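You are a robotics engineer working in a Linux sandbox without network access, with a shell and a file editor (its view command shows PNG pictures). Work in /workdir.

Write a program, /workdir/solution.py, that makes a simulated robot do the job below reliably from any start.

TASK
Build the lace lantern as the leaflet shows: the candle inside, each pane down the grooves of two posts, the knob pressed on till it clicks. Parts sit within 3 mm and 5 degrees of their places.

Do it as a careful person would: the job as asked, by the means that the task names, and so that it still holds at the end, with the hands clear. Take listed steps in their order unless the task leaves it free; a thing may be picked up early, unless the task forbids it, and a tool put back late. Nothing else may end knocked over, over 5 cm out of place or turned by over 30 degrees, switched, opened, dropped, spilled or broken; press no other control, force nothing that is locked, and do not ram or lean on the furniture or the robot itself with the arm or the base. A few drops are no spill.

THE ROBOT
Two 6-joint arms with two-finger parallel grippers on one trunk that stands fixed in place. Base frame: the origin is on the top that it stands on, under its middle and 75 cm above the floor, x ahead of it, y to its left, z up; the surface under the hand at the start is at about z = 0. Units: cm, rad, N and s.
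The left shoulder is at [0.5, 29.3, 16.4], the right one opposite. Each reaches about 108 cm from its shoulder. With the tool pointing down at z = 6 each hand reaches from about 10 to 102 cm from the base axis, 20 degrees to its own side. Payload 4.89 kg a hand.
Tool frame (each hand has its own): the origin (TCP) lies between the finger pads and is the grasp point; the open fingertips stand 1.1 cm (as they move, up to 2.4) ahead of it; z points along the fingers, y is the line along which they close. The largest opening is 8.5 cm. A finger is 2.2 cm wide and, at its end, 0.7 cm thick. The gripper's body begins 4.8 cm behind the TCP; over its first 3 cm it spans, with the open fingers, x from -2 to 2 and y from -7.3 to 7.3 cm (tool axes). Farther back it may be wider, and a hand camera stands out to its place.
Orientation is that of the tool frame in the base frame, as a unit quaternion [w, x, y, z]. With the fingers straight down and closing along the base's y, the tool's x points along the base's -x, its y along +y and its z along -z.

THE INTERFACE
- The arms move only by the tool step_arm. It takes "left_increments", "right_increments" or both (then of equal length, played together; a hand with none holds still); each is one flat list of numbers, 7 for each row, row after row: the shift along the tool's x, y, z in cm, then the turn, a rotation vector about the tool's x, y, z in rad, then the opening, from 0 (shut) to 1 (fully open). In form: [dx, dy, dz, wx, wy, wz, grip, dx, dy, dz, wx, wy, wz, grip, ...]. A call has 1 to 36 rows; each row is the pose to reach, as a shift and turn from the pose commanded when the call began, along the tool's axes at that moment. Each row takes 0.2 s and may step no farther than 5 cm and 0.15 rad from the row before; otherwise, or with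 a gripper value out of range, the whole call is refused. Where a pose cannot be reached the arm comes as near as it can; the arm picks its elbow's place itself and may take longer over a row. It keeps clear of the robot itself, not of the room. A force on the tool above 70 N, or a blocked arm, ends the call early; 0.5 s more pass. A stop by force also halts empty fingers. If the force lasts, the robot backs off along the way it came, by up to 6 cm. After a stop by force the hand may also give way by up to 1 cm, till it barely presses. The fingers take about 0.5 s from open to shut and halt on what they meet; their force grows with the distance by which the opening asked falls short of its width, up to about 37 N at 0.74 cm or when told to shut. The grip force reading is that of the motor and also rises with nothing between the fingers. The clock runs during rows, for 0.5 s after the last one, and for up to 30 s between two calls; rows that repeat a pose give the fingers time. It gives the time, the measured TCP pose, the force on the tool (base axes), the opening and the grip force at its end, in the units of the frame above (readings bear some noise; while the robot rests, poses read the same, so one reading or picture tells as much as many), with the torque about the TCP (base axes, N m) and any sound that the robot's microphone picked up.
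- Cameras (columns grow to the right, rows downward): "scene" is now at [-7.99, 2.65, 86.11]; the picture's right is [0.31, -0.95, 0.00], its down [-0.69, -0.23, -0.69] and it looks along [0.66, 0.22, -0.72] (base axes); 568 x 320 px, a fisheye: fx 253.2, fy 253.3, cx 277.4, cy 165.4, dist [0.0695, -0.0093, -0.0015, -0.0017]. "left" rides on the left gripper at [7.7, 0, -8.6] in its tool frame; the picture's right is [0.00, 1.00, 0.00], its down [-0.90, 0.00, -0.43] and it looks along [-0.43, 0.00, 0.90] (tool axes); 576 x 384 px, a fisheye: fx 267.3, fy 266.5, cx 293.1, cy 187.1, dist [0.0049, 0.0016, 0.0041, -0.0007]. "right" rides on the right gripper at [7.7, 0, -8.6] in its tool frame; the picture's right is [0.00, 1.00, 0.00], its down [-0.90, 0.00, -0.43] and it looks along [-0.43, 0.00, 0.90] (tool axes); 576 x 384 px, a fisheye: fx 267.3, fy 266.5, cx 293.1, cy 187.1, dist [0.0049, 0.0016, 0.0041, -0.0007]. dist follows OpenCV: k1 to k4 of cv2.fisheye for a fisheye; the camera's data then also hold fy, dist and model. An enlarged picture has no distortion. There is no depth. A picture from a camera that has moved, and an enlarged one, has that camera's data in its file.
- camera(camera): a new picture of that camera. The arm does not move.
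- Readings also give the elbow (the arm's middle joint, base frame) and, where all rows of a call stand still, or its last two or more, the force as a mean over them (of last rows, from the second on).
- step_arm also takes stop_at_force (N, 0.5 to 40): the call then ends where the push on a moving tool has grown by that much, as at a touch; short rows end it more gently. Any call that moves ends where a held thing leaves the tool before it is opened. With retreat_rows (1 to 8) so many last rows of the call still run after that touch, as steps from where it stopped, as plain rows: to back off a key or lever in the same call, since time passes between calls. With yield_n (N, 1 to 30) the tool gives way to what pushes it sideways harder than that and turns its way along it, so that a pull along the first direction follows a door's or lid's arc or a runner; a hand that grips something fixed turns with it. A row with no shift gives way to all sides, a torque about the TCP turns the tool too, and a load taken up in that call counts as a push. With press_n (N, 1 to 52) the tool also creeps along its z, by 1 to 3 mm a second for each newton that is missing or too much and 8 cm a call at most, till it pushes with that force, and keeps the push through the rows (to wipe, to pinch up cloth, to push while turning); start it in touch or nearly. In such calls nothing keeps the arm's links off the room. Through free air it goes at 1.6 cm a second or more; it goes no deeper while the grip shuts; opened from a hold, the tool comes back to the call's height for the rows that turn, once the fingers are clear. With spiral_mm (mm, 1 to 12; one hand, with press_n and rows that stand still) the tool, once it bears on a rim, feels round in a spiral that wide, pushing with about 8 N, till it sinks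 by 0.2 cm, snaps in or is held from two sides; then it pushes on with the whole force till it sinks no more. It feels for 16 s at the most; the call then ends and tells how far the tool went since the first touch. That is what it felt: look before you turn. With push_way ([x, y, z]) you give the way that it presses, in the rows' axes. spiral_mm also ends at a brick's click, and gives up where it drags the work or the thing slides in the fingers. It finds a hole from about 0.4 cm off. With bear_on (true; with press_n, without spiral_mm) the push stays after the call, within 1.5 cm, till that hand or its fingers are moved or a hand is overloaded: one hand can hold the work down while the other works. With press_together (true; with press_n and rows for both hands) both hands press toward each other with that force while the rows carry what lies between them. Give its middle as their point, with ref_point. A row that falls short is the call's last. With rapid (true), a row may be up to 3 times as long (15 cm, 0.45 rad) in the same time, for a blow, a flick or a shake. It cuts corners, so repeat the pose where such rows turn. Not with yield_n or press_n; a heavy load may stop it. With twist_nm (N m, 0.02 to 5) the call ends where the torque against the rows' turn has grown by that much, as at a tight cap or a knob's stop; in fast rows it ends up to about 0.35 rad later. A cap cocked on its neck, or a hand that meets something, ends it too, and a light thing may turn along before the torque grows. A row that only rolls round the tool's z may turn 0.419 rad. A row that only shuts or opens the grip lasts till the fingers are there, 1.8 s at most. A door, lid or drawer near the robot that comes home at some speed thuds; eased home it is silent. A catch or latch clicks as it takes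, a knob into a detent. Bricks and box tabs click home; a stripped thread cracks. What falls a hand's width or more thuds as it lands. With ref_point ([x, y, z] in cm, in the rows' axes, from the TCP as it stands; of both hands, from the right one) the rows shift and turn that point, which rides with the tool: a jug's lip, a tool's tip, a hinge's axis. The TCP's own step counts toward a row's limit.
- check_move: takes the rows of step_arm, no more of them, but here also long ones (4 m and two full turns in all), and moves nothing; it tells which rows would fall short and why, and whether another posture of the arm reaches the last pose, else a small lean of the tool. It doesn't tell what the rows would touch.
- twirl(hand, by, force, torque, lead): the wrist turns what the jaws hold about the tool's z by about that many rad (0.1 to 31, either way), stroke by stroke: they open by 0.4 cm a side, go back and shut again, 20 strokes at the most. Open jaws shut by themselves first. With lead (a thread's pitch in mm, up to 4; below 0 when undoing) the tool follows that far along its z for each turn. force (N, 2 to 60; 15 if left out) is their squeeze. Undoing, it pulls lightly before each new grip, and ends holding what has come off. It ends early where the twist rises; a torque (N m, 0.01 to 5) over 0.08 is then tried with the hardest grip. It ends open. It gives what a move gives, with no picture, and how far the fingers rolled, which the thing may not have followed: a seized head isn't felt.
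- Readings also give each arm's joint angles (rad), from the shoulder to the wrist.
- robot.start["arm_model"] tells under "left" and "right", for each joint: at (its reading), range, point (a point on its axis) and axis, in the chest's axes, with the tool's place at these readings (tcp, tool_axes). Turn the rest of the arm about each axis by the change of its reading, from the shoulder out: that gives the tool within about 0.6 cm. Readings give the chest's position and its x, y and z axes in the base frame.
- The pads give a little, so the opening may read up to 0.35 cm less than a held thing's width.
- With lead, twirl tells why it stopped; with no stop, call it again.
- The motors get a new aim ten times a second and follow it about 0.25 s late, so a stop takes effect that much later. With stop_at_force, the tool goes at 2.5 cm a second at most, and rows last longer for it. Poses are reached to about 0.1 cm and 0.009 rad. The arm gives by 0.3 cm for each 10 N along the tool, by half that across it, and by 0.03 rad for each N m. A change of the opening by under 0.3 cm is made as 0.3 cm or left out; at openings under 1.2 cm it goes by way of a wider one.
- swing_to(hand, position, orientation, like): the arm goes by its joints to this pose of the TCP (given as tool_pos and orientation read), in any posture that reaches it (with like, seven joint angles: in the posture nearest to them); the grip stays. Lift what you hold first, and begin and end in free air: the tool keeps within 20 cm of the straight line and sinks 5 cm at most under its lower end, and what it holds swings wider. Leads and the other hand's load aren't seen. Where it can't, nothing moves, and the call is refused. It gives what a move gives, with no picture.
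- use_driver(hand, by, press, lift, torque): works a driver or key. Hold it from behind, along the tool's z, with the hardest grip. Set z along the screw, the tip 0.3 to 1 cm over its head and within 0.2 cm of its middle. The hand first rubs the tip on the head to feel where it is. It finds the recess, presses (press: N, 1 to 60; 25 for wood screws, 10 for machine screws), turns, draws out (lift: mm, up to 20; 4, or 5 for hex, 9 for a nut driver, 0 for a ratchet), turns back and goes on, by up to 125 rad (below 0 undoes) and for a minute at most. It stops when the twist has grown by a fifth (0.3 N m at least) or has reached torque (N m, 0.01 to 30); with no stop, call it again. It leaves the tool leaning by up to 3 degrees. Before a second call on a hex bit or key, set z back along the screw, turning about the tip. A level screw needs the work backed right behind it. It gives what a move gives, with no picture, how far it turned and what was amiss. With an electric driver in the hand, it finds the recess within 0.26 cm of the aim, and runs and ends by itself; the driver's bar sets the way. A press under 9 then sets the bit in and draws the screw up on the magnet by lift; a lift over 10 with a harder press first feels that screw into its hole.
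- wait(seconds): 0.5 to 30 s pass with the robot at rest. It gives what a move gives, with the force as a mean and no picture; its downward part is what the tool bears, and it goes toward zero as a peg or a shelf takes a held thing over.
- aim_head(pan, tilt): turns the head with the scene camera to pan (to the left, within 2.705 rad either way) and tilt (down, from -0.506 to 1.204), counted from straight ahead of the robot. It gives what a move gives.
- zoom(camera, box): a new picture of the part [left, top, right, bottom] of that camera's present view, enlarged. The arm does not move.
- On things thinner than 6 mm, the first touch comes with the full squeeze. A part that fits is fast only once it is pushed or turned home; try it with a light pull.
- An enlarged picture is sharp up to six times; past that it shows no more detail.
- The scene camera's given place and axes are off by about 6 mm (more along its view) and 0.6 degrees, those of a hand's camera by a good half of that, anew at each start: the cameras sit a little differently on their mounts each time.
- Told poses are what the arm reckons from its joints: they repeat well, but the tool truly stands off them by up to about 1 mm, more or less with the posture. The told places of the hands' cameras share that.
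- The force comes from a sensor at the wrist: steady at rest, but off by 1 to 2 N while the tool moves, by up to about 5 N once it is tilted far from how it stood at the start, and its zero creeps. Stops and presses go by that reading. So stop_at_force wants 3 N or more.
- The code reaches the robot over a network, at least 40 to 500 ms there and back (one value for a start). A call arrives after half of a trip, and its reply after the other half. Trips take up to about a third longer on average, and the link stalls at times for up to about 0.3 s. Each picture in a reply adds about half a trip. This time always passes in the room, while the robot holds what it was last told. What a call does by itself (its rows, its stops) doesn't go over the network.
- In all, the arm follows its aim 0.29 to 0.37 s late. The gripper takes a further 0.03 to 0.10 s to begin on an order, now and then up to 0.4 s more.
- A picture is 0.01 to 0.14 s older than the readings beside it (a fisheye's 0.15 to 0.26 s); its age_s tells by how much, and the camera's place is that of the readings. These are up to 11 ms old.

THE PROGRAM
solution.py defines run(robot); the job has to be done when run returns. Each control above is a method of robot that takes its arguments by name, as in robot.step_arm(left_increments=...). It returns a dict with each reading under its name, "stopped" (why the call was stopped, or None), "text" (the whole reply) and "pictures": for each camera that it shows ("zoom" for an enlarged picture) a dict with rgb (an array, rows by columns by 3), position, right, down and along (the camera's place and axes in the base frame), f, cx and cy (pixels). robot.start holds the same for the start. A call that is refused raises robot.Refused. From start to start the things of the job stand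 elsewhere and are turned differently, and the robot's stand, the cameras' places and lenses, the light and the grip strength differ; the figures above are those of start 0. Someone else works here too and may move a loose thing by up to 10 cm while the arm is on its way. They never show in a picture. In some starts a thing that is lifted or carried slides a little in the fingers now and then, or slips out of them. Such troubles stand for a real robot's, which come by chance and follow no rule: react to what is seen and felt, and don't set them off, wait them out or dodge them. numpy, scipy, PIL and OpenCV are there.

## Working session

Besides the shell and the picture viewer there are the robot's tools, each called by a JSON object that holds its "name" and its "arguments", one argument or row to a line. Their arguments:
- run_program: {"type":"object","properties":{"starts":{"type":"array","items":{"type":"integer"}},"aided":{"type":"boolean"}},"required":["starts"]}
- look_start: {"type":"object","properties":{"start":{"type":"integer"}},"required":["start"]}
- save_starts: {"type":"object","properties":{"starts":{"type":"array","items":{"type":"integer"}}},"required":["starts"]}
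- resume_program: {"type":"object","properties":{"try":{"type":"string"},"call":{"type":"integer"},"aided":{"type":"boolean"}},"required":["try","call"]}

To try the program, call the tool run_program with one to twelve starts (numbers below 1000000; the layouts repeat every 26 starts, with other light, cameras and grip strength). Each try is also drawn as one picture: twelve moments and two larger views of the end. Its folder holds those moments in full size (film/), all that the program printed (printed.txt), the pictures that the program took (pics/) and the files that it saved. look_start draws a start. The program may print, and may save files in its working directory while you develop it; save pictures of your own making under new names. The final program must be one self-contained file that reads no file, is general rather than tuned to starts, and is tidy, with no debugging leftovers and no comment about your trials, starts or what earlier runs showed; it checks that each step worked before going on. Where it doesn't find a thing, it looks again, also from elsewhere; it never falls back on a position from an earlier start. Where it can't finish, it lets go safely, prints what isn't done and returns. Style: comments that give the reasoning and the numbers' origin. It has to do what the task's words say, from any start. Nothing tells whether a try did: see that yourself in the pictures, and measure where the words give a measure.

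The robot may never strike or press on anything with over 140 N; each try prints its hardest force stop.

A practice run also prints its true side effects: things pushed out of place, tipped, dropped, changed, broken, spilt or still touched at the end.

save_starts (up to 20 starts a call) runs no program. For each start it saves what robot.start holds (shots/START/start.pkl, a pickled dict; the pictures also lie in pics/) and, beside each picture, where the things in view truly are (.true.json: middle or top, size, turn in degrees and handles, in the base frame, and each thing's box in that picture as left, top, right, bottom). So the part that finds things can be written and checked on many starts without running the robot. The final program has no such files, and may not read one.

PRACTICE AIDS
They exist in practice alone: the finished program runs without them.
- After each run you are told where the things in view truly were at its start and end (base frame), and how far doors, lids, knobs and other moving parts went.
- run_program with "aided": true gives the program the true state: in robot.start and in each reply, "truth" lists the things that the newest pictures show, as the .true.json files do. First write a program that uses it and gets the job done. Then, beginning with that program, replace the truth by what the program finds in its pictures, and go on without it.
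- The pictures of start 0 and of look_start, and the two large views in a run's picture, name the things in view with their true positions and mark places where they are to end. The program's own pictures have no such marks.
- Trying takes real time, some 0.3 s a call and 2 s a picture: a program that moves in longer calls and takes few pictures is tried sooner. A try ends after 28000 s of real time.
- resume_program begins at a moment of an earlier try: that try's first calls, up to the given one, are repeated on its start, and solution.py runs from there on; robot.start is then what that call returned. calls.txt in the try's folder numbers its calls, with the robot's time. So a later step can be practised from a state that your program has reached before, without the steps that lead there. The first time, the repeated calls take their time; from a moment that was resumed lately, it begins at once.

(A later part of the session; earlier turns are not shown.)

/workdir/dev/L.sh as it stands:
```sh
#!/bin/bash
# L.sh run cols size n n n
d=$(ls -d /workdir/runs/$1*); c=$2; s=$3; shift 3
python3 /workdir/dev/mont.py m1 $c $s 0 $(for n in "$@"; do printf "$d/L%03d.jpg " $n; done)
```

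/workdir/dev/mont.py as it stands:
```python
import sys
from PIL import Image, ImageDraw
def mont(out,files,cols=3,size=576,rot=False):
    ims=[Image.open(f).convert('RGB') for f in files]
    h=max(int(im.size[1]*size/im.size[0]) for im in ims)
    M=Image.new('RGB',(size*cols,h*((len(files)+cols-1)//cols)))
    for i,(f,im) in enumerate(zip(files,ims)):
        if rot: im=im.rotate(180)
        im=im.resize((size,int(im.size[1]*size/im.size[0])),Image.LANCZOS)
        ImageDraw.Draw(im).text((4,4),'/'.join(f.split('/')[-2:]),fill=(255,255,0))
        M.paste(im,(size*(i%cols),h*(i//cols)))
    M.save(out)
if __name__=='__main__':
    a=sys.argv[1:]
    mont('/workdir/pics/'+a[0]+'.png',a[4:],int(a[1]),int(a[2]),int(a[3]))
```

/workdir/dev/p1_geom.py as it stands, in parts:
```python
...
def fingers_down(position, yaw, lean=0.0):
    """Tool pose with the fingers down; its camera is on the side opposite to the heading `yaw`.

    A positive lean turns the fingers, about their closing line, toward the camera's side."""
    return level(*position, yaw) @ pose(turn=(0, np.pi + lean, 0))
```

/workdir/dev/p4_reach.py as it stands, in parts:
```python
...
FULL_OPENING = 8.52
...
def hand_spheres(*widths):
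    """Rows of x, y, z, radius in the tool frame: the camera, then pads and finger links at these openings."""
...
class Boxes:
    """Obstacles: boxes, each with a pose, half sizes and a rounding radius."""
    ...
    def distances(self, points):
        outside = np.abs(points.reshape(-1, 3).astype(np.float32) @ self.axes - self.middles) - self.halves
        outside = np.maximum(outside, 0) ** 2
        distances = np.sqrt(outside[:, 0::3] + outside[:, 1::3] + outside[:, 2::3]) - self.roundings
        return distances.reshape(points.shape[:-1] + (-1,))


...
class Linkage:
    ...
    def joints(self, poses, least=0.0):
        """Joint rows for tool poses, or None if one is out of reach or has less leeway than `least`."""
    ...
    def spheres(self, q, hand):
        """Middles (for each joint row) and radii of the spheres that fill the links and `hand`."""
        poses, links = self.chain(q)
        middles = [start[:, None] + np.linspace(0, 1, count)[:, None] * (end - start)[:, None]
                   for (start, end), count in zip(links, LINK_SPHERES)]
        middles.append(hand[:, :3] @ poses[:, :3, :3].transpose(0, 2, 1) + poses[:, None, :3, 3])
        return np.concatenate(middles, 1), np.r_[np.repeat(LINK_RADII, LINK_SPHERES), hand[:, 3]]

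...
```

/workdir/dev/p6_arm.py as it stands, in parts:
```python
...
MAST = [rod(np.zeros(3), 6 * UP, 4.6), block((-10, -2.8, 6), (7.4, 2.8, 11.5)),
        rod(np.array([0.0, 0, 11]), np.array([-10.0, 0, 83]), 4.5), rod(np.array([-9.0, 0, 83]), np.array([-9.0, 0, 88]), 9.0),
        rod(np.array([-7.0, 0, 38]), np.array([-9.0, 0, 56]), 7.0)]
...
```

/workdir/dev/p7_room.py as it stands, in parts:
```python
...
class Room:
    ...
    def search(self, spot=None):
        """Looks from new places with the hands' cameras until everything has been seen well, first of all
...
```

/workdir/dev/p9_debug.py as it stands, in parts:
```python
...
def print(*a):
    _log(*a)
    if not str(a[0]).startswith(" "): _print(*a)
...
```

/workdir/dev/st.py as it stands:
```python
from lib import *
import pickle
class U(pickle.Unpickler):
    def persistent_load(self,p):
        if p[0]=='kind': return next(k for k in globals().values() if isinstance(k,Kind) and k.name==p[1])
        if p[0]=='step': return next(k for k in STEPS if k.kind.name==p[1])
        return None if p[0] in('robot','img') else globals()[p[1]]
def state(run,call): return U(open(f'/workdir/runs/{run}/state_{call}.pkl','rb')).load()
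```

```bash
cd /workdir; awk '/STATE knob/{f=1} f' runs/033_start95/log.txt | cut -c1-220 | head -40
```

```text
 484.2 c307 STATE knob
 484.2 c307 fetch knob right [23.40 -39.03 2.96 yaw 30.0 tilt 14.3]
 493.9 c312   anding#124 p95 knobx1 fit 0.52 col 0.83 d [ 0.15 -0.09 -0.01] [0. 0. 0.] -> [23.35 -39.24 -0.01 yaw 0.0 tilt 0.0]
 496.1 c315   anding#125 p96 knobx1 fit 0.53 col 0.92 d [0.01 0.02 0.09] [0. 0. 0.] -> [23.35 -39.22 0.09 yaw 0.0 tilt 0.0]
 499.9 c317   EXTRA {'right hand out of reach, approached as far as the arm can': "row 7 (row 7: the arm would meet the robot's body; short by 0.4 cm and 0.0 rad)"}
 503.6 c319 deliver knob right to base width 2.77 [30.59 -11.04 23.46 yaw 70.9 tilt 14.3]
 505.6 c321   STOP stopped in row 5 (right hand): the held thing left the tool; the commanded pose is now the measured one
 507.3 c322    slipped, width 0.0
 507.3 c322 Trying again: the knob left the fingers.
 508.8 c325    seek knob close 1 fit 0.00 [26.33 -36.16 0.25 yaw 9.3 tilt 28.7] False
 512.4 c329    seek knob close 1 fit 0.00 [10.66 54.05 0.54 yaw -2.9 tilt 57.3] False
 517.6 c333    seek knob close 2 fit 0.30 [11.79 54.71 2.23 yaw 62.9 tilt 62.5] [10.95 52.71 0.07 yaw 131.9 tilt 14.4]
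 526.5 c337    seek knob close 3 fit 0.29 [8.10 56.20 2.04 yaw -73.4 tilt 65.2] [10.65 53.75 0.43 yaw -64.7 tilt 22.8]
 534.1 c341    seek knob close 4 fit 0.29 [11.30 53.05 1.01 yaw -167.1 tilt 79.2] [9.95 54.24 0.38 yaw -56.4 tilt 22.0]
 541.8 c345    seek knob close 1 fit 0.00 [7.53 54.67 0.84 yaw -2.1 tilt 75.2] False
 546.2 c349    seek knob close 2 fit 0.24 [10.76 55.00 0.45 yaw 84.9 tilt 32.4] [10.27 56.74 3.16 yaw -121.5 tilt 40.9]
 555.0 c353    seek knob close 3 fit 0.24 [11.53 51.04 2.13 yaw -179.7 tilt 69.6] [10.76 52.85 0.16 yaw -137.9 tilt 19.0]
 561.2 c357    seek knob close 4 fit 0.31 [11.23 54.47 0.31 yaw 97.3 tilt 32.7] [11.92 53.44 -0.21 yaw -48.8 tilt 20.9]
 569.5 c361    seek knob close 1 fit 0.00 [10.41 55.18 0.58 yaw -84.2 tilt 60.8] False
 574.1 c365    seek knob close 2 fit 0.29 [7.76 52.46 0.81 yaw 24.5 tilt 70.0] [8.42 54.90 0.07 yaw -159.2 tilt 17.5]
 582.5 c369    seek knob close 3 fit 0.32 [7.63 54.10 0.75 yaw 153.2 tilt 70.9] [8.76 55.04 0.44 yaw 94.0 tilt 28.1]
 589.8 c373    seek knob close 4 fit 0.31 [11.01 54.56 0.44 yaw -1.2 tilt 47.6] [8.40 51.55 -0.12 yaw 164.1 tilt 29.3]
 597.2 c377    seek knob close 1 fit 0.00 [10.51 53.13 0.40 yaw -25.4 tilt 41.3] False
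 597.2 c377   sought#126
 597.2 c377   sought#127
 597.2 c377 Stopped: can't find the knob again.
 600.3 c379 Not built in: knob.
 600.3 c379 END real 585 cpu 92 pics 124
```

```bash
cd /workdir; awk '/STATE knob/{f=1} f' runs/033_start97/log.txt | cut -c1-330 | head -90
```

```text
 497.5 c324 STATE knob
 497.5 c324 fetch knob left [7.37 -5.57 2.94 yaw 90.0 tilt 28.6]
 510.9 c329   anding#121 p100 knobx1 fit 0.55 col 0.83 d [ 0.01  0.09 -0.01] [0. 0. 0.] -> [7.38 -4.96 -0.01 yaw 0.0 tilt 0.0]
 513.1 c332   anding#122 p101 knobx1 fit 0.58 col 0.75 d [-0.02  0.   -0.02] [0. 0. 0.] -> [7.36 -4.96 -0.02 yaw 0.0 tilt 0.0]
 520.6 c336 deliver knob left to base width 2.76 [23.14 -5.32 23.44 yaw 100.2 tilt 28.6]
 522.5 c338   STOP stopped in row 5 (left hand): the held thing left the tool; the commanded pose is now the measured one
 524.2 c339    slipped, width 0.0
 524.2 c339 Trying again: the knob left the fingers.
 525.6 c342    seek knob close 1 fit 0.00 [10.71 -27.62 0.33 yaw -72.5 tilt 17.0] False
 531.5 c346    seek knob close 2 fit 0.35 [10.29 -29.91 1.39 yaw -178.6 tilt 89.7] [10.50 -28.46 0.18 yaw 175.1 tilt 21.7]
 538.3 c350    seek knob close 3 fit 0.42 [10.15 -27.92 0.09 yaw 46.5 tilt 10.2] [9.86 -28.04 -0.17 yaw -53.8 tilt 14.3]
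 538.3 c350 SOUGHT knob [9.86 -28.04 -0.17 yaw 148.6 tilt 14.3] true tilt 14 middle [ 10.19 -28.24   1.35] looks 6
 538.3 c350   sought#123
 538.3 c350   sought#124
 538.3 c350 STATE knob
 538.3 c350 fetch knob left [10.37 -28.20 2.75 yaw 119.6 tilt 7.3]
 545.5 c353 Trying again: the knob isn't where it was.
 548.8 c358    seek knob close 1 fit 0.00 [10.14 -28.97 2.92 yaw -72.3 tilt 28.3] False
 552.7 c362    seek knob close 2 fit 0.57 [12.47 -28.42 1.05 yaw -124.8 tilt 81.8] [10.54 -28.99 3.06 yaw 136.1 tilt 32.4]
 552.7 c362 SOUGHT knob [10.54 -28.99 3.06 yaw 107.1 tilt 32.4] true tilt 148 middle [ 10.29 -28.18   1.74] looks 4
 552.7 c362   sought#125
 552.7 c362   sought#126
 552.7 c362 STATE knob
 552.7 c362 fetch knob right [9.97 -27.14 2.69 yaw -72.9 tilt 33.0]
 574.3 c374 deliver knob right to None width 2.76 [14.47 -17.72 2.74 yaw 167.1 tilt 37.2]
 581.4 c377   e_held#127 p115 knobx1 fit 0.61 col 0.61 d [0.08 0.04 0.03] [-0. -3. -0.] -> [13.46 -17.45 5.45 yaw 167.5 tilt 77.1]
 585.0 c380   e_held#128 p116 knobx1 fit 0.65 col 0.89 d [ 0.   -0.02 -0.01] [ 1. -1.  1.] -> [13.47 -17.44 2.57 yaw 167.4 tilt 77.1]
 588.8 c382    touched knob proud 0.08 aside (0, 0) force [ 0.5 -0.3  0.7]
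 592.1 c385   low_up#129 p117 knobx1 fit 0.16 col 0.42 d [ 0.03 -0.01  0.01] [5. 2. 0.] -> [13.53 -17.51 1.06 yaw 168.2 tilt 77.6]
 592.1 c385    confirm knob fit 0.16 True col 0.42
 592.1 c385 Trying again: the knob doesn't show in its place.
 595.6 c390    seek knob close 1 fit 0.00 [14.09 -16.95 1.67 yaw -114.9 tilt 81.2] False
 608.4 c400    seek knob close 2 fit 0.33 [17.41 -16.67 2.70 yaw 107.1 tilt 48.8] [16.03 -17.02 -0.53 yaw -111.8 tilt 3.0]
 614.5 c404    seek knob close 3 fit 0.34 [16.53 -17.34 0.37 yaw -37.0 tilt 39.0] [16.14 -16.90 0.02 yaw 43.7 tilt 13.3]
 622.7 c408    seek knob close 4 fit 0.50 [15.83 -17.49 0.04 yaw 111.8 tilt 3.9] [14.09 -16.98 1.48 yaw 78.4 tilt 88.2]
 622.7 c408 SOUGHT knob [14.09 -16.98 1.48 yaw -11.8 tilt 88.2] true tilt 92 middle [ 15.62 -17.3    1.44] looks 10
 622.7 c408   sought#130
 622.7 c408   sought#131
 622.7 c408 STATE knob
 622.7 c408 fetch knob right [16.05 -17.39 2.52 yaw -11.8 tilt 0.1]
 644.6 c420 deliver knob right to base width 2.76 [22.32 -3.95 22.47 yaw 130.2 tilt 88.3]
 644.6 c421   CHECK right hand would fall short: row 20, 21, 22, 23, 24, 25 (row 20: the arm would meet the robot's body; short by 1.1 cm and 0.052 rad; no clear posture reaches the last pose from here; it does with the tool turned by [0.157, -0.017, -0.209] rad about the base axes)
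 644.6 c421 Trying again: the right arm can't take that way.
 644.6 c421 STATE knob
 644.6 c421 deliver knob right to base width 2.76 [22.32 -3.95 22.47 yaw 130.2 tilt 88.3]
 644.6 c422   CHECK right hand would fall short: row 20, 21, 22, 23, 24, 25 (row 20: the arm would meet the robot's body; short by 1.1 cm and 0.052 rad; no clear posture reaches the last pose from here; it does with the tool turned by [0.157, -0.017, -0.209] rad about the base axes)
 644.6 c422 Trying again: the right arm can't take that way.
 644.6 c422 STATE knob
 644.6 c422 deliver knob right to base width 2.76 [22.32 -3.95 22.47 yaw 130.2 tilt 88.3]
 644.6 c423   CHECK right hand would fall short: row 20, 21, 22, 23, 24, 25 (row 20: the arm would meet the robot's body; short by 1.1 cm and 0.052 rad; no clear posture reaches the last pose from here; it does with the tool turned by [0.157, -0.017, -0.209] rad about the base axes)
 644.6 c423 Trying again: the right arm can't take that way.
 644.6 c423 STATE knob
 644.6 c423 deliver knob right to base width 2.76 [22.32 -3.95 22.47 yaw 130.2 tilt 88.3]
 644.6 c424   CHECK right hand would fall short: row 20, 21, 22, 23, 24, 25 (row 20: the arm would meet the robot's body; short by 1.1 cm and 0.052 rad; no clear posture reaches the last pose from here; it does with the tool turned by [0.157, -0.017, -0.209] rad about the base axes)
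 644.6 c424 Trying again: the right arm can't take that way.
 644.6 c424 STATE knob
 644.6 c424 deliver knob right to base width 2.76 [22.32 -3.95 22.47 yaw 130.2 tilt 88.3]
 644.6 c425   CHECK right hand would fall short: row 20, 21, 22, 23, 24, 25 (row 20: the arm would meet the robot's body; short by 1.1 cm and 0.052 rad; no clear posture reaches the last pose from here; it does with the tool turned by [0.157, -0.017, -0.209] rad about the base axes)
 644.6 c425 Trying again: the right arm can't take that way.
 644.6 c425 deliver knob right to None width 2.76 [6.06 -12.49 2.69 yaw 10.0 tilt 60.2]
 653.2 c428   e_held#132 p130 knobx1 fit 0.51 col 0.92 d [-0.05  0.04  0.  ] [ 7. -1. -6.] -> [6.00 -12.60 4.90 yaw -169.4 tilt 31.9]
 656.8 c431   e_held#133 p131 knobx1 fit 0.50 col 0.92 d [-0.03  0.01  0.02] [ 5. -2. -4.] -> [6.04 -12.56 1.85 yaw -169.5 tilt 31.4]
 660.8 c433    touched knob proud 0.06 aside (0, 0) force [2.4 0.3 0.9]
 664.1 c436   low_up#134 p132 knobx1 fit 0.12 col 0.13 d [-0.   -0.01 -0.03] [-6.  1. -0.] -> [6.00 -12.52 0.39 yaw -170.2 tilt 31.7]
 664.1 c436    confirm knob fit 0.12 True col 0.18
 664.1 c436 Stopped: the right arm can't take that way.
 666.6 c438 Not built in: knob.
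 666.6 c438 END real 614 cpu 91 pics 132
```

```bash
cd /workdir; grep -h -B2 "held thing left" runs/0[23]*/log.txt | grep -v "^--" | grep "deliver\|left the" | cut -c1-130 | paste - - | cut -c1-220; echo; n=$(grep -n "stopped short" runs/033_start103/log.txt | head -1 | cut -d: -f1); sed -n "$((n-12)),$((n+42))p" runs/033_start103/log.txt | cut -c1-300
```

```text
 403.6 c272 deliver roof left to base width 2.55 [16.58 -13.43 21.20 yaw 49.2 tilt 28.6]	 405.4 c274   STOP stopped in row 4 (left hand): the held thing left the tool; the commanded pose is now the measured one
 519.7 c303   STOP stopped in row 5 (right hand): the held thing left the tool; the commanded pose is now the measured one	  32.1 c41   STOP stopped in row 5 (right hand): the held thing left the tool; the commanded pose
  83.8 c83   STOP stopped in row 5 (right hand): the held thing left the tool; the commanded pose is now the measured one	  40.3 c44   STOP stopped in row 5 (right hand): the held thing left the tool; the commanded pose 
 417.5 c278 deliver frame left to base width 2.59 [31.58 -2.24 16.68 yaw -169.1 tilt 0.0]	 421.6 c280   STOP stopped in row 16 (left hand): the held thing left the tool; the commanded pose is now the measured one
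 503.6 c319 deliver knob right to base width 2.77 [30.59 -11.04 23.46 yaw 70.9 tilt 14.3]	 505.6 c321   STOP stopped in row 5 (right hand): the held thing left the tool; the commanded pose is now the measured one
 520.6 c336 deliver knob left to base width 2.76 [23.14 -5.32 23.44 yaw 100.2 tilt 28.6]	 522.5 c338   STOP stopped in row 5 (left hand): the held thing left the tool; the commanded pose is now the measured one

  71.8 c59   low_up#30 p38 basex1 fit 0.83 col 0.78 d [-0.03  0.    0.  ] [ 0.  0. -0.] -> [23.47 -4.09 0.00 yaw 11.0 tilt 0.0]
  75.4 c62   e_held#31 p39 cupx1 fit 0.69 col 0.78 d [ 0.03 -0.01  0.02] [-0.  0. -0.] -> [23.52 -4.05 3.10 yaw 41.1 tilt 0.1]
  75.4 c62   low_up#32 p39 basex1 fit 0.85 col 0.72 d [-0.04 -0.07  0.  ] [0. 0. 0.] -> [23.44 -4.16 0.00 yaw 11.0 tilt 0.0]
  79.4 c64    touched cup proud -0.07 aside (0, 0) force [-0.2  0.1  1.7]
  82.1 c67   low_up#33 p40 basex2 fit 0.76 col 0.83 d [0.03 0.   0.  ] [0. 0. 0.] -> [23.47 -4.15 0.00 yaw 11.0 tilt 0.0]
  82.1 c67   low_up#34 p40 cupx1 fit 0.78 col 0.42 d [ 0.06 -0.02 -0.02] [ 4.  0. -0.] -> [23.52 -4.16 1.63 yaw 41.0 tilt 0.3]
  82.1 c67    confirm cup fit 0.78 True col 0.35
  82.1 c67 STATE candle
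  82.1 c67 fetch candle right [16.91 37.47 3.59 yaw 150.0 tilt 45.8]
  93.2 c74   anding#35 p41 candlex1 fit 0.77 col 0.87 d [ 0.01 -0.26 -0.02] [0. 0. 0.] -> [16.48 37.46 -0.02 yaw 0.0 tilt 0.0]
  95.2 c77   anding#36 p42 candlex1 fit 0.77 col 0.87 d [-0.02 -0.04 -0.05] [0. 0. 0.] -> [16.46 37.42 -0.05 yaw 0.0 tilt 0.0]
 101.8 c81   EXTRA {'right hand out of reach, approached as far as the arm can': "row 1 (row 1: the arm would meet the robot's body; short by 0.7 cm and 0.0 rad)"}
 101.8 c81 Trying again: the right arm stopped short (None).
 101.8 c81 STATE candle
 101.8 c81 deliver candle right to base width 3.77 [23.94 -4.31 5.99 yaw 161.0 tilt 45.8]
 105.9 c84   e_held#37 p43 candlex1 fit 0.67 col 0.16 d [0.02 0.01 0.11] [ 0. -1.  0.] -> [23.31 -4.12 7.75 yaw 11.1 tilt 0.4]
 105.9 c84   low_up#38 p43 basex2 fit 0.64 col 0.85 d [-0.05 -0.08  0.  ] [0. 0. 1.] -> [23.43 -4.23 0.00 yaw 11.1 tilt 0.0]
 109.5 c87   e_held#39 p44 candlex1 fit 0.68 col 0.04 d [-0.01 -0.    0.03] [ 0. -0.  0.] -> [23.36 -4.29 4.76 yaw 11.1 tilt 0.4]
 109.5 c87   low_up#40 p44 basex2 fit 0.73 col 0.92 d [ 0.02 -0.03  0.  ] [0. 0. 0.] -> [23.46 -4.26 0.00 yaw 11.1 tilt 0.0]
 114.5 c89    touched candle proud -0.06 aside (0, 0) force [-0.6  0.9  1.6]
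 117.8 c92   low_up#41 p45 basex3 fit 0.78 col 0.89 d [-0.   -0.02  0.  ] [0. 0. 0.] -> [23.46 -4.27 0.00 yaw 11.1 tilt 0.0]
 117.8 c92   low_up#42 p45 candlex1 fit 0.69 col -0.06 d [-0.03  0.01 -0.1 ] [ 0. -5.  0.] -> [23.44 -4.26 2.30 yaw 11.1 tilt 0.3]
 117.8 c92    confirm candle fit 0.69 True col -0.06
 117.8 c92 STATE post
 117.8 c92 fetch post right [17.41 14.23 12.81 yaw 179.8 tilt 0.2]
 124.5 c97   anding#43 p46 post boardx5 fit 0.59 col 0.61 d [-0.12  0.13  0.06] [ 0.  0. -2.] -> [14.28 17.15 0.06 yaw 89.8 tilt 0.0]
 124.5 c97   faces [0.55, 0.61, 0.76, 0.71]
 124.5 c97   faces [0.49, 0.64, 0.81, 0.66]
 124.5 c97   faces [0.62, 0.7, 0.67, 0.57]
 124.5 c97   faces [0.58, 0.45, 0.58, 0.78]
 128.8 c100   stored#44 p47 postx1 fit 0.67 col 0.80 d [-0.   -0.02  0.07] [-0.  1. -3.] -> [17.27 14.14 0.83 yaw 179.8 tilt 0.0]
 136.3 c104 deliver post right to base width 1.81 [27.56 1.83 12.79 yaw -168.9 tilt 0.0]
 138.6 c107   e_held#45 p48 postx1 fit 0.69 col 0.80 d [ 0.01 -0.02  0.06] [-3. -1.  4.] -> [27.60 1.80 6.13 yaw -169.3 tilt 0.1]
 138.6 c107   low_up#46 p48 basex3 fit 0.81 col 0.90 d [ 0. -0.  0.] [ 0.  0. -2.] -> [23.46 -4.27 0.00 yaw 11.0 tilt 0.0]
 142.2 c110   e_held#47 p49 postx1 fit 0.68 col 0.80 d [-0.01  0.    0.01] [-1.  1. -1.] -> [27.57 1.80 3.23 yaw -168.8 tilt 0.1]
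 142.2 c110   low_up#48 p49 basex3 fit 0.79 col 0.90 d [-0.02 -0.02  0.  ] [ 0.  0. -0.] -> [23.45 -4.30 0.00 yaw 11.0 tilt 0.0]
 147.1 c112    touched post proud 0.06 aside (0, 0) force [-1.  -0.3  0.9]
 150.7 c115   low_up#49 p50 basex4 fit 0.74 col 0.90 d [0.   0.03 0.  ] [0. 0. 0.] -> [23.44 -4.26 0.00 yaw 11.0 tilt 0.0]
 150.7 c115   low_up#50 p50 postx1 fit 0.76 col 0.80 d [-0.    0.    0.13] [-0. -1.  4.] -> [27.56 1.84 0.83 yaw -168.8 tilt 0.1]
 150.7 c115    confirm post fit 0.76 True col 0.80
 150.7 c115 STATE post
 150.7 c115 fetch post right [17.29 20.13 12.83 yaw 180.0 tilt 0.1]
 153.8 c118   anding#51 p51 post boardx4 fit 0.78 col 0.67 d [-0.01  0.03  0.01] [0. 0. 1.] -> [14.24 17.14 0.01 yaw 89.9 tilt 0.0]
 153.8 c118   faces [0.81, 0.66, 0.5, 0.66]
 153.8 c118   faces [0.81, 0.61, 0.49, 0.64]
 153.8 c118   faces [0.75, 0.54, 0.47, 0.65]
 157.3 c121   stored#52 p52 postx1 fit 0.70 col 0.80 d [ 0.05 -0.01  0.02] [-0. -1.  0.] -> [17.29 20.14 0.78 yaw -0.0 tilt 0.1]
 164.8 c125 deliver post right to base width 1.81 [19.33 -10.36 12.79 yaw -169.0 tilt 0.0]
 170.1 c128   e_held#53 p53 postx1 fit 0.68 col 0.80 d [ 0.01 -0.02  0.06] [-3.  3. -5.] -> [19.27 -10.39 6.07 yaw 11.3 tilt 0.2]
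 170.1 c128   low_up#54 p53 basex4 fit 0.77 col 0.80 d [-0.01 -0.01  0.  ] [ 0.  0. -1.] -> [23.44 -4.28 0.00 yaw 11.0 tilt 0.0]
 173.8 c131   e_held#55 p54 postx1 fit 0.70 col 0.80 d [-0.01 -0.    0.02] [ 1.  0. -3.] -> [19.38 -10.37 3.13 yaw 11.1 tilt 0.2]
 173.8 c131   low_up#56 p54 basex4 fit 0.77 col 0.88 d [0.01 0.01 0.  ] [0. 0. 0.] -> [23.44 -4.26 0.00 yaw 11.0 tilt 0.0]
 178.8 c133    touched post proud 0.05 aside (0, 0) force [-0.7  0.2  1. ]
 182.4 c136   low_up#57 p55 basex5 fit 0.74 col 0.76 d [-0.01  0.01  0.  ] [0. 0. 0.] -> [23.43 -4.26 0.00 yaw 11.0 tilt 0.0]
 182.4 c136   low_up#58 p55 postx1 fit 0.71 col 0.80 d [-0.01 -0.    0.06] [-1.  2. -3.] -> [19.30 -10.37 0.76 yaw 10.9 tilt 0.1]
```

```bash
cd /workdir; grep -H "CHECK\|out of reach" runs/0{28,29,30,33}*/log.txt | sed 's/runs\///; s/\/log.txt//' | cut -c1-250 | awk '!s[$1 $7 $8 $9 $10]++'
```

```text
028_start61:  91.6 c73   EXTRA {'right hand out of reach, approached as far as the arm can': "row 11 (row 11: the arm would meet the robot's body; short by 0.4 cm and 0.0 rad)"}
028_start69:  27.8 c31   CHECK right hand would fall short: row 7, 8, 9, 10, 11, 12, 13, 14, 15, 16, 17, 18, 19, 20, 21, 22, 23, 24, 25, 26, 27 (row 7: the arm would meet the other arm; short by 0.4 cm and 0.017 rad; another posture of the arm reache
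028_start69: 481.8 c307   EXTRA {'right hand out of reach, approached as far as the arm can': "row 7 (row 7: the arm would meet the robot's body; short by 0.5 cm and 0.0 rad)"}
028_start70: 514.5 c309   EXTRA {'right hand out of reach, approached as far as the arm can': "row 6 (row 6: the arm would meet the robot's body; short by 0.6 cm and 0.0 rad)"}
028_start77:  94.4 c78   EXTRA {'right hand out of reach, approached as far as the arm can': "row 2 (row 2: the arm would meet the robot's body; short by 0.8 cm and 0.0 rad)"}
030_start84: 543.4 c350   CHECK right hand would fall short: row 11 (row 11: the arm would meet the robot's body; short by 1.3 cm and 0.052 rad; no clear posture reaches the last pose from here; it does with the tool turned by [0.157, 0.192, 0.07] ra
030_start87: 101.3 c82   EXTRA {'right hand out of reach, approached as far as the arm can': "row 11 (row 11: the arm would meet the robot's body; short by 0.5 cm and 0.0 rad)"}
033_start103: 101.8 c81   EXTRA {'right hand out of reach, approached as far as the arm can': "row 1 (row 1: the arm would meet the robot's body; short by 0.7 cm and 0.0 rad)"}
033_start104:  35.2 c32   CHECK right hand would fall short: row 11, 12, 13, 14, 15, 16, 17, 18, 19, 20, 21, 22, 23, 24, 25, 26, 27, 28, 29, 30 (row 11: the arm would meet the other arm; short by 0.6 cm and 0.017 rad; another posture of the arm reach
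033_start117:  30.3 c36   CHECK right hand would fall short: row 23, 24 (row 23: the arm would meet the other arm; short by 1.0 cm and 0.035 rad; another posture of the arm reaches the last pose)
033_start95: 499.9 c317   EXTRA {'right hand out of reach, approached as far as the arm can': "row 7 (row 7: the arm would meet the robot's body; short by 0.4 cm and 0.0 rad)"}
033_start96: 530.2 c314   EXTRA {'right hand out of reach, approached as far as the arm can': "row 6 (row 6: the arm would meet the robot's body; short by 0.6 cm and 0.0 rad)"}
033_start97: 644.6 c421   CHECK right hand would fall short: row 20, 21, 22, 23, 24, 25 (row 20: the arm would meet the robot's body; short by 1.1 cm and 0.052 rad; no clear posture reaches the last pose from here; it does with the tool turned by [0.
033_start99:  78.7 c57   EXTRA {'left hand out of reach, approached as far as the arm can': "row 4 (row 4: the arm would meet the robot's body; short by 0.5 cm and 0.0 rad)"}
```

```bash
cd /workdir; n=$(grep -n "turned in the fingers" runs/033_start103/log.txt | head -1 | cut -d: -f1); sed -n "$((n-18)),$((n+26))p" runs/033_start103/log.txt | cut -c1-200;  grep "rack" runs/033_start103/log.txt | cut -c1-200 | head
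```

```text
 295.3 c205 fetch pane right [11.48 -13.69 11.08 yaw -107.9 tilt 0.6]
 301.2 c208   anding#83 p71 pane rackx4 fit 0.68 col 0.68 d [-0.02 -0.24 -0.24] [0. 0. 2.] -> [13.06 -16.96 -0.24 yaw 72.1 tilt 0.0]
 306.2 c211   stored#84 p72 panex1 fit 0.68 col 0.89 d [-0.25  0.04  0.03] [ 1. -3.  1.] -> [11.64 -13.66 0.62 yaw 72.1 tilt 0.2]
 313.8 c215 deliver pane right to base width 0.28 [28.52 -3.20 12.68 yaw -79.0 tilt 0.0]
 317.3 c218   e_held#85 p73 panex1 fit 0.67 col 0.78 d [ 0.11 -0.04 -0.02] [ 1.  3. -1.] -> [28.49 -3.32 18.93 yaw 101.2 tilt 0.4]
 317.3 c218   low_up#86 p73 basex8 fit 0.70 col 0.82 d [ 0.11 -0.09  0.  ] [ 0.  0. -0.] -> [23.54 -4.26 0.00 yaw 11.0 tilt 0.0]
 321.8 c221   e_held#87 p74 panex1 fit 0.67 col 0.78 d [-0.03 -0.   -0.02] [ 1. -3. -0.] -> [28.67 -3.20 15.94 yaw 101.2 tilt 0.2]
 321.8 c221   low_up#88 p74 basex8 fit 0.70 col 0.80 d [0.01 0.02 0.  ] [0. 0. 0.] -> [23.55 -4.23 0.00 yaw 11.0 tilt 0.0]
 335.2 c225    touched pane proud 0.06 aside (0, 0) force [-0.4 -0.3  1.3]
 338.6 c228   low_up#89 p75 basex9 fit 0.63 col 0.71 d [-0.04  0.02  0.  ] [0. 0. 2.] -> [23.51 -4.22 0.00 yaw 11.1 tilt 0.0]
 338.6 c228   low_up#90 p75 panex1 fit 0.70 col 0.50 d [0.01 0.   0.02] [2. 4. 1.] -> [28.60 -3.20 2.22 yaw 101.2 tilt 0.3]
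 338.6 c228    confirm pane fit 0.70 True col 0.50
 338.6 c228 STATE pane
 338.6 c228 fetch pane right [7.79 -12.36 11.09 yaw -108.1 tilt 2.7]
 341.8 c231   anding#91 p76 pane rackx3 fit 0.67 col 0.65 d [-0.04  0.   -0.19] [ 0.  0. -1.] -> [13.04 -17.00 -0.19 yaw 72.1 tilt 0.0]
 345.8 c234   stored#92 p77 panex1 fit 0.66 col 0.67 d [-0.13  0.07 -0.  ] [10. -5.  0.] -> [7.37 -12.15 0.62 yaw 72.0 tilt 2.6]
 353.4 c238 deliver pane right to base width 0.28 [24.51 -9.32 12.68 yaw -168.9 tilt 0.0]
 357.2 c241   e_held#93 p78 panex1 fit 0.48 col 0.87 d [ 0.07 -0.01  3.57] [  -0. -144.   -7.] -> [25.34 -9.14 15.47 yaw 11.3 tilt 8.4]
 357.2 c241 Trying again: the pane has turned in the fingers.
 357.2 c241 STATE pane
 357.2 c241 deliver pane right to base width 0.28 [23.71 1.13 16.16 yaw -169.3 tilt 8.2]
 360.1 c244   e_held#94 p79 panex1 fit 0.58 col 0.86 d [-0.15  0.01  0.24] [-0. -0.  2.] -> [22.51 0.83 18.65 yaw 11.2 tilt 0.3]
 360.1 c244   low_up#95 p79 basex9 fit 0.66 col 0.59 d [-0.05 -0.02  0.  ] [ 0.  0. -1.] -> [23.46 -4.25 0.00 yaw 11.0 tilt 0.0]
 364.3 c247   e_held#96 p80 panex1 fit 0.58 col 0.88 d [ 0.05 -0.02 -0.  ] [ 1.  5. -2.] -> [22.43 0.85 15.88 yaw 10.9 tilt 0.1]
 364.3 c247   low_up#97 p80 basex9 fit 0.66 col 0.71 d [-0.03 -0.03  0.  ] [0. 0. 1.] -> [23.44 -4.29 0.00 yaw 11.1 tilt 0.0]
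 371.0 c250    touched pane proud 10.87 aside (0, 0) force [-0.8  0.2 -0.2]
 373.2 c252   e_held#98 p81 panex1 fit 0.41 col 0.78 d [-0.65 -0.04  0.78] [  0. -65.   7.] -> [23.36 0.92 15.09 yaw 10.5 tilt 3.7]
 373.2 c252   low_up#99 p81 basex9 fit 0.62 col 0.66 d [0.04 0.01 0.  ] [0. 0. 1.] -> [23.47 -4.27 0.00 yaw 11.1 tilt 0.0]
 387.5 c256    touched pane proud -0.40 aside (0, 0) force [-1.2  0.8  2. ]
 390.9 c259   low_up#100 p82 basex10 fit 0.45 col 0.58 d [0.   0.01 0.  ] [ 0.  0. -4.] -> [23.47 -4.26 0.00 yaw 10.9 tilt 0.0]
 390.9 c259   low_up#101 p82 panex1 fit 0.20 col 0.22 d [-0.    0.01 -0.01] [ -1.   0. -12.] -> [22.49 0.84 2.19 yaw 10.3 tilt 0.1]
 390.9 c259    confirm pane fit 0.20 True col 0.22
 390.9 c259 Trying again: the pane doesn't show in its place.
 394.4 c263   low_up#102 p83 basex10 fit 0.45 col 0.74 d [ 0.04 -0.    0.  ] [0. 0. 1.] -> [23.51 -4.26 0.00 yaw 11.0 tilt 0.0]
 394.4 c263   low_up#103 p83 panex1 fit 0.17 col 0.22 d [ 0.   -0.01 -0.  ] [ 3.  0. -2.] -> [22.53 0.85 2.20 yaw 10.9 tilt 0.1]
 394.4 c263    confirm pane fit 0.17 True col 0.22
 394.4 c265    seek pane close 1 fit 0.00 [25.01 -1.44 2.70 yaw -0.1 tilt 24.2] False
 399.4 c269    seek pane close 2 fit 0.38 [20.74 -1.08 3.66 yaw 172.9 tilt 76.1] [20.79 -0.21 0.69 yaw -16.9 tilt 19.2]
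 404.9 c273    seek pane close 3 fit 0.21 [14.18 2.21 4.53 yaw 41.6 tilt 77.3] [16.39 2.68 0.56 yaw -149.2 tilt 13.6]
 410.7 c277    seek pane close 4 fit 0.62 [22.36 -0.45 7.90 yaw 119.7 tilt 70.9] [20.04 0.09 6.10 yaw -18.4 tilt 59.3]
 410.7 c277 SOUGHT pane [20.04 0.09 6.10 yaw -18.4 tilt 59.3] true tilt 121 middle [21.7   4.95  3.04] looks 8
 410.7 c277   sought#104
 410.7 c277   sought#105
 410.7 c278   low_up#106 p92 basex10 fit 0.35 col 0.34 d [-0.03  0.03  0.  ] [0. 0. 6.] -> [23.48 -4.23 0.00 yaw 11.3 tilt 0.0]
 410.7 c278   low_up#107 p92 panex1 fit 0.21 col 0.17 d [-0.02  0.1  -0.03] [-13.  -2.   1.] -> [22.45 0.89 2.17 yaw 11.4 tilt 0.7]
   2.5 c7 scan scene missing ['leaflet', 'base', 'frame', 'pane rack', 'post board', 'roof', 'candle', 'cup', 'knob']
   2.5 c12   anding#6 p11 pane rackx5 fit 0.63 col 0.94 d [-0.21  5.38  0.01] [ 0.  0. 55.] -> [8.41 -15.74 0.01 yaw 71.9 tilt 0.0]
   2.5 c13   anding#7 p12 pane rackx5 fit 0.67 col 0.94 d [ 0.01 -0.04  0.  ] [0. 0. 1.] -> [8.45 -15.74 0.00 yaw 72.0 tilt 0.0]
   2.5 c13    try pane rack scene fit 0.67 plain False at [  8.45 -15.74]
  20.4 c27   anding#16 p22 pane rackx5 fit 0.65 col 0.97 d [ 0.49 -5.09 -0.06] [ 0.  0. -5.] -> [13.44 -16.86 -0.06 yaw 71.7 tilt 0.0]
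  20.4 c28   anding#17 p23 pane rackx5 fit 0.68 col 0.97 d [-0.06 -0.01 -0.08] [0. 0. 6.] -> [13.44 -16.92 -0.08 yaw 72.0 tilt 0.0]
  20.4 c28    try pane rack right fit 0.68 plain True at [ 13.44 -16.92]
 255.9 c185   anding#75 p66 pane rackx5 fit 0.72 col 0.97 d [-0.14  0.59 -0.1 ] [ 0.  0. -1.] -> [12.84 -16.87 -0.10 yaw 72.0 tilt 0.0]
 301.2 c208   anding#83 p71 pane rackx4 fit 0.68 col 0.68 d [-0.02 -0.24 -0.24] [0. 0. 2.] -> [13.06 -16.96 -0.24 yaw 72.1 tilt 0.0]
 341.8 c231   anding#91 p76 pane rackx3 fit 0.67 col 0.65 d [-0.04  0.   -0.19] [ 0.  0. -1.] -> [13.04 -17.00 -0.19 yaw 72.1 tilt 0.0]
```

```bash
cd /workdir; dev/L.sh 033_start103 3 520 92 93 94 96 98 101
```

```text
(no output)
```

View /workdir/pics/m1.png

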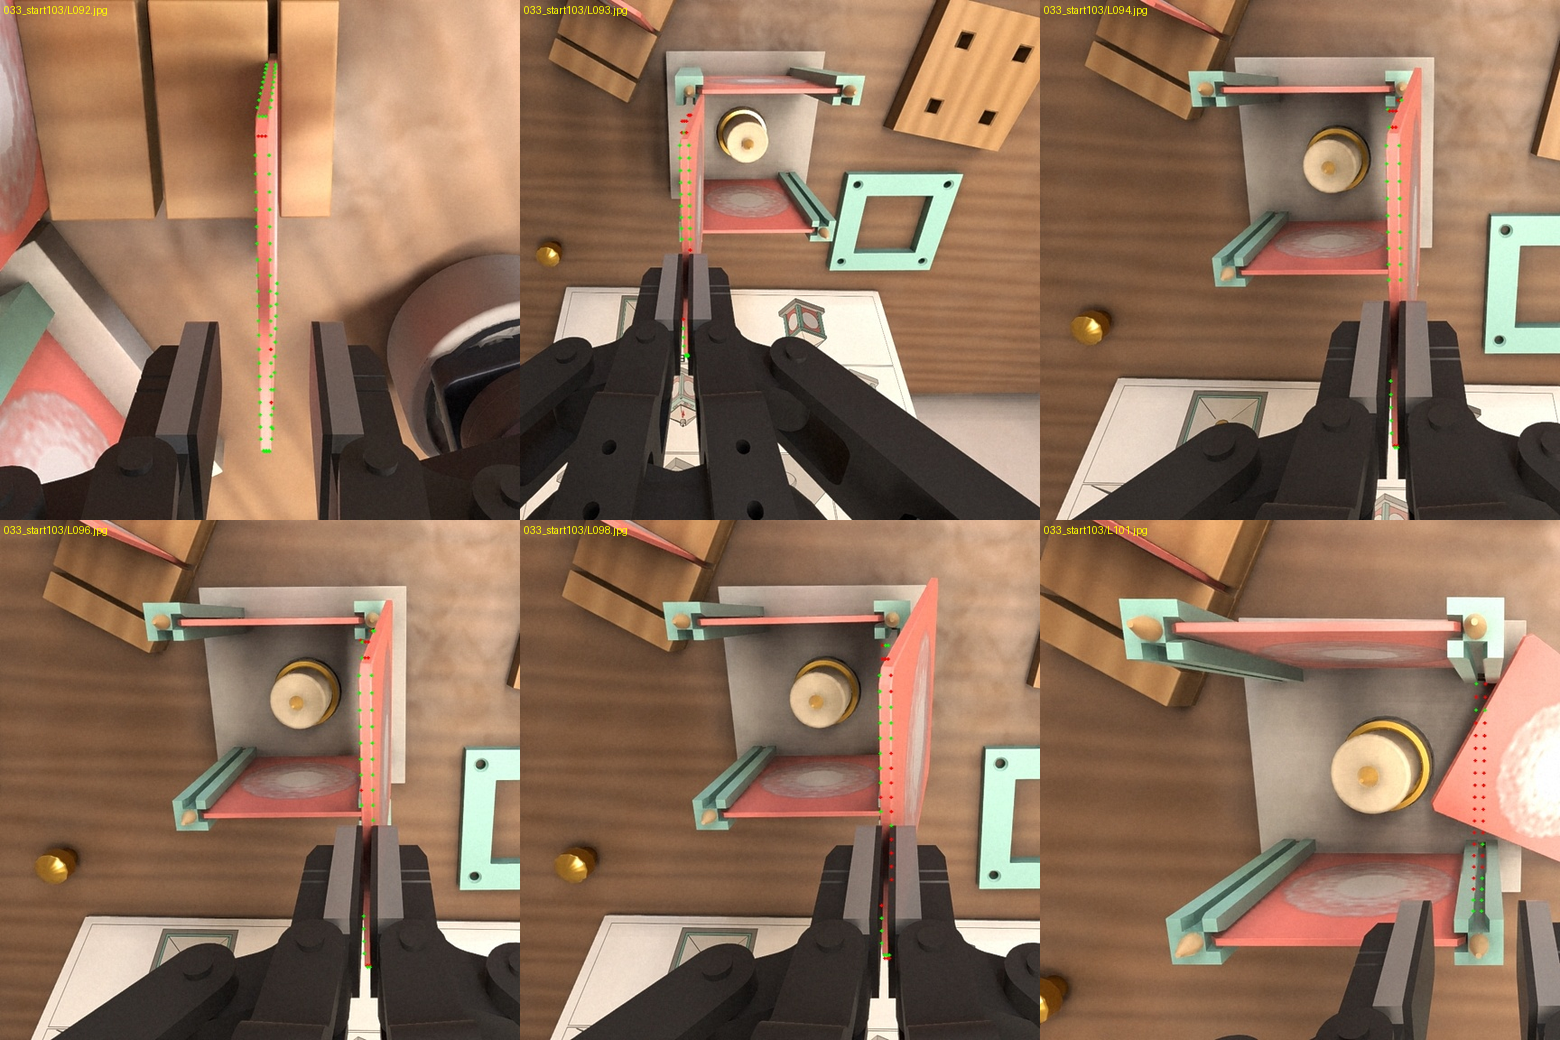

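```bash
cd /workdir/dev; cat slides.py; cat t_hp.py; python3 - <<'E'
import glob,re,collections
S=collections.defaultdict(list)
for f in sorted(glob.glob('/workdir/runs/0[23]*/log.txt')):
    for l in open(f):
        m=re.search(r'e_held#\d+ p\d+ (\w+)x1 fit ([\d.]+) col \S+ d \[\s*(\S+)\s+(\S+)\s+(\S+)\s*\]',l)
        if m and abs(float(m[5]))>0.4: S[m[1]].append((f.split('/')[-2].replace('_start',':'),float(m[5]),float(m[2])))
for k,v in S.items(): print(k,v)
E
```

```text
import sys,glob,re
n=0
for f in sorted(sum((glob.glob(f'/workdir/runs/{a}*/log.txt') for a in sys.argv[1:]),[])):
    L=open(f).read().split('\n')
    for i,l in enumerate(L):
        if ' build_in ' in l:
            n+=1
            m=[x for x in L[i+1:i+5] if 'loc#' in x][:2]
            if len(m)==2:
                fs=[float(re.search(r'fit ([\d.]+)',x)[1]) for x in m]
                d=[float(v) for v in re.search(r' d \[(.*?)\]',m[1])[1].split()]
                if max(fs)<0.5 or fs[1]>fs[0]+0.06: print(f.split('/')[-2],l.split()[3],fs,d)
print(n,'carries')
exec(open('/workdir/dev/rp.py').read())
import sys
# replay held-pane looks: each from the nominal hold; compare with the height told by the touch

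rows=[]
for f in sorted(sum((glob.glob(f'/workdir/runs/{p}*/log.txt') for p in sys.argv[1:]),[])):
    run=f.split('/')[-2]; looks=[]; st=None
    for l in open(f):
        m=re.search(r' c(\d+) STATE',l)
        if m: st=int(m[1])
        m=re.search(r'deliver pane (\w+) to base.*tilt (\S+)\]',l)
        if m: name,looks,rise,lean=m[1],[],0,float(m[2])
        m=re.search(r'e_held#\d+ p(\d+) panex1 .* d \[\s*(\S+)\s+(\S+)\s+(\S+?)\s*\]',l)
        if m: looks.append(int(m[1])); rise-=float(m[4])
        m=re.search(r'touched pane proud (\S+)',l)
        if m and len(looks)==2 and lean<1:
            J=state(run,st); g=STEP_OF[PANE].upright[0]; true=rise-float(m[1]); out=[]
            for _ in (0,):
                for p in looks:
                    arm,v=replay(J,run,p,name,0.27); pane=Piece(PANE,arm.T@inverse(g.T)); z=pane.T.copy()
                    fit=locate_held(pane,v,arm.T@raised(g.reach),[]); d=(inverse(z)@pane.T); out+=[d[2,3]-true,d[0,3],fit]
            rows.append(out)
            if max(abs(out[3]),abs(out[0]))>0.25 or abs(true)>0.3: print(run,st,f'true {true:.2f}',np.round(out,2),flush=True)
rows=np.array(rows); print(len(rows),'mean',rows.mean(0).round(2),'\nstd',rows.std(0).round(2))
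pane [('023:15', -0.53, 0.33), ('023:15', 3.21, 0.42), ('023:18', 0.45, 0.54), ('023:18', 3.58, 0.28), ('023:20', 2.43, 0.69), ('023:21', 0.66, 0.68), ('023:30', 1.6, 0.6), ('023:6', 0.87, 0.36), ('023:6', 3.49, 0.25), ('023:6', 2.7, 0.3), ('023:6', -0.98, 0.39), ('023:6', 1.42, 0.34), ('025:15', 0.56, 0.65), ('025:35', 0.52, 0.73), ('025:36', 0.77, 0.61), ('026:25', 0.59, 0.46), ('026:43', 0.69, 0.65), ('028:65', 0.72, 0.66), ('029:73', -0.61, 0.46), ('029:73', -0.46, 0.46), ('029:73', -0.97, 0.36), ('029:73', -0.84, 0.44), ('029:73', -0.96, 0.37), ('029:73', -0.59, 0.34), ('029:74', 0.87, 0.66), ('029:75', 1.24, 0.59), ('029:75', 0.71, 0.65), ('029:78', 0.51, 0.66), ('030:73', 0.64, 0.55), ('030:73', 2.41, 0.48), ('030:83', 0.54, 0.65), ('030:89', 3.26, 0.7), ('030:89', 0.5, 0.68), ('033:103', 3.57, 0.48), ('033:103', 0.78, 0.41), ('033:103', 0.58, 0.6), ('033:117', 2.48, 0.65), ('033:95', 0.61, 0.61), ('033:97', 1.86, 0.61), ('033:97', 0.41, 0.57), ('033:97', 0.66, 0.61), ('033:99', 0.64, 0.71), ('033:99', 0.54, 0.57)]
frame [('023:18', 0.62, 0.69), ('023:30', 0.47, 0.63), ('025:15', 0.87, 0.64), ('025:25', 0.62, 0.72), ('028:66', 0.44, 0.68), ('030:88', 0.42, 0.65)]
knob [('023:18', 0.89, 0.48), ('023:27', 0.44, 0.51), ('028:70', 0.85, 0.52), ('030:87', 0.43, 0.67), ('033:96', 0.83, 0.52)]
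roof [('023:20', 0.63, 0.76), ('023:27', 0.53, 0.69), ('023:30', 0.49, 0.75), ('033:99', 0.61, 0.77)]
candle [('023:28', 1.09, 0.5), ('028:61', 0.78, 0.53), ('028:65', 0.9, 0.54), ('028:68', 0.91, 0.54), ('030:87', 0.72, 0.5)]
post [('023:6', 0.5, 0.33), ('025:40', 3.26, 0.62), ('028:66', 0.47, 0.68), ('029:81', 0.55, 0.71), ('030:88', 1.19, 0.67), ('033:117', 0.56, 0.65)]
cup [('025:40', 0.52, 0.62), ('028:63', 0.51, 0.59), ('033:99', 0.78, 0.61)]
```

```bash
cd /workdir/dev; cat > t_body.py <<'E'
exec(open('/workdir/dev/rp.py').read())
# model clearances at the grasps where the controller fell short
for f in sorted(glob.glob('/workdir/runs/0[23]*/log.txt')):
    run=f.split('/')[-2]
    if int(run[:3])<25: continue
    for l in open(f):
        m=re.search(r' c(\d+) STATE',l)
        if m: st=int(m[1])
        m=re.search(r'(fetch|deliver) (\w+) (\w+) .*\[(\S+) (\S+) (\S+) yaw (\S+) tilt (\S+)\]',l)
        if m: last=m
        m=re.search(r"EXTRA.*out of reach.*row (\d+) .*body; short by (\S+)",l)
        if m:
            try: J=state(run,st)
            except Exception as e: print(run,'no state'); continue
            arm=[a for a in J.room.arms if a.name==last[3]][0]; x,y,z,yaw,tilt=map(float,last.groups()[3:])
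            out=[]
            for s in ((1,-1) if tilt>1 else (1,)):
                T=fingers_down((x,y,z),np.radians(yaw)+np.pi,s*np.radians(tilt)); q=arm.linkage.joints(T)
                if q is None: continue
                mid,r=arm.linkage.spheres(q,hand_spheres(FULL_OPENING))
                d=Boxes(MAST+[arm.linkage.foot,arm.partner.linkage.foot]).distances(mid)[0]-r[:,None]; i=np.unravel_index(d.argmin(),d.shape)
                out.append(f'q {q[0].round(2)} nearest {d.min():.1f} sphere {i[0]} box {i[1]}')
            print(run,last[1],last[2],last[3],(x,y,z,yaw,tilt),'row',m[1],m[2],*out,sep=' ')
E
python3 t_body.py
```

```text
025_start25 fetch candle right (16.8, 37.42, 3.75, -30.0, 28.6) row 2 1.0 q [ 1.4   1.04  0.81  1.67  2.04 -1.17] nearest -13.0 sphere 0 box 5 q [ 1.12  0.84  1.27  2.15  1.07 -1.49] nearest -13.0 sphere 0 box 5
026_start25 fetch candle right (16.76, 37.34, 3.75, -30.0, 28.6) row 2 0.9 q [ 1.4   1.04  0.82  1.67  2.04 -1.17] nearest -13.0 sphere 0 box 5 q [ 1.12  0.84  1.27  2.15  1.07 -1.49] nearest -13.0 sphere 0 box 5
027_start51 fetch candle right (16.5, 37.26, 3.75, -30.0, 28.6) row 2 1.0 q [ 1.41  1.04  0.82  1.67  2.04 -1.17] nearest -13.0 sphere 0 box 5 q [ 1.12  0.84  1.28  2.16  1.07 -1.49] nearest -13.0 sphere 0 box 5
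028_start61 fetch candle right (8.02, 27.55, 3.76, 150.0, 14.3) row 11 0.4 q [1.26 0.62 1.61 2.29 1.33 1.79] nearest -13.0 sphere 0 box 5 q [1.43 0.72 1.4  2.02 1.8  1.96] nearest -13.0 sphere 0 box 5
028_start69 fetch knob right (23.43, -39.06, 2.96, 30.0, 14.3) row 7 0.5 q [-0.35 -0.5   2.78  2.12  1.76  2.28] nearest -13.0 sphere 0 box 5
028_start70 fetch knob right (21.93, -37.38, 2.96, 30.0, 14.3) row 6 0.6 q [-0.29 -0.56  2.8   2.06  1.75  2.34] nearest -13.0 sphere 0 box 5
028_start77 fetch candle right (16.77, 37.3, 3.75, -30.0, 28.6) row 2 0.8 q [ 1.4   1.04  0.82  1.67  2.04 -1.17] nearest -13.0 sphere 0 box 5 q [ 1.12  0.84  1.27  2.15  1.07 -1.49] nearest -13.0 sphere 0 box 5
030_start87 fetch candle right (7.99, 27.5, 3.76, 150.0, 14.3) row 11 0.5 q [1.26 0.62 1.62 2.29 1.33 1.79] nearest -13.0 sphere 0 box 5 q [1.43 0.71 1.4  2.02 1.8  1.96] nearest -13.0 sphere 0 box 5
030_start87 fetch knob right (20.35, -47.89, 2.94, -150.0, 28.6) row 8 0.5 q [-0.59 -0.36  2.79  2.19  2.01 -1.06] nearest -13.0 sphere 0 box 5
033_start103 fetch candle right (16.91, 37.47, 3.59, 150.0, 45.8) row 1 0.7 q [1.04 0.87 1.33 2.2  0.77 1.56] nearest -13.0 sphere 0 box 5 q [1.47 1.2  0.57 1.37 2.29 2.14] nearest -13.0 sphere 0 box 5
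033_start95 fetch knob right (23.4, -39.03, 2.96, 30.0, 14.3) row 7 0.4 q [-0.35 -0.5   2.79  2.12  1.76  2.28] nearest -13.0 sphere 0 box 5
033_start96 fetch knob right (22.16, -37.42, 2.96, 30.0, 14.3) row 6 0.6 q [-0.29 -0.55  2.8   2.07  1.75  2.34] nearest -13.0 sphere 0 box 5
033_start99 fetch cup left (23.28, 38.81, 2.88, -30.0, 14.3) row 4 0.5 q [-0.34 -0.5   2.79  2.12  1.76  2.29] nearest -13.0 sphere 0 box 5
```

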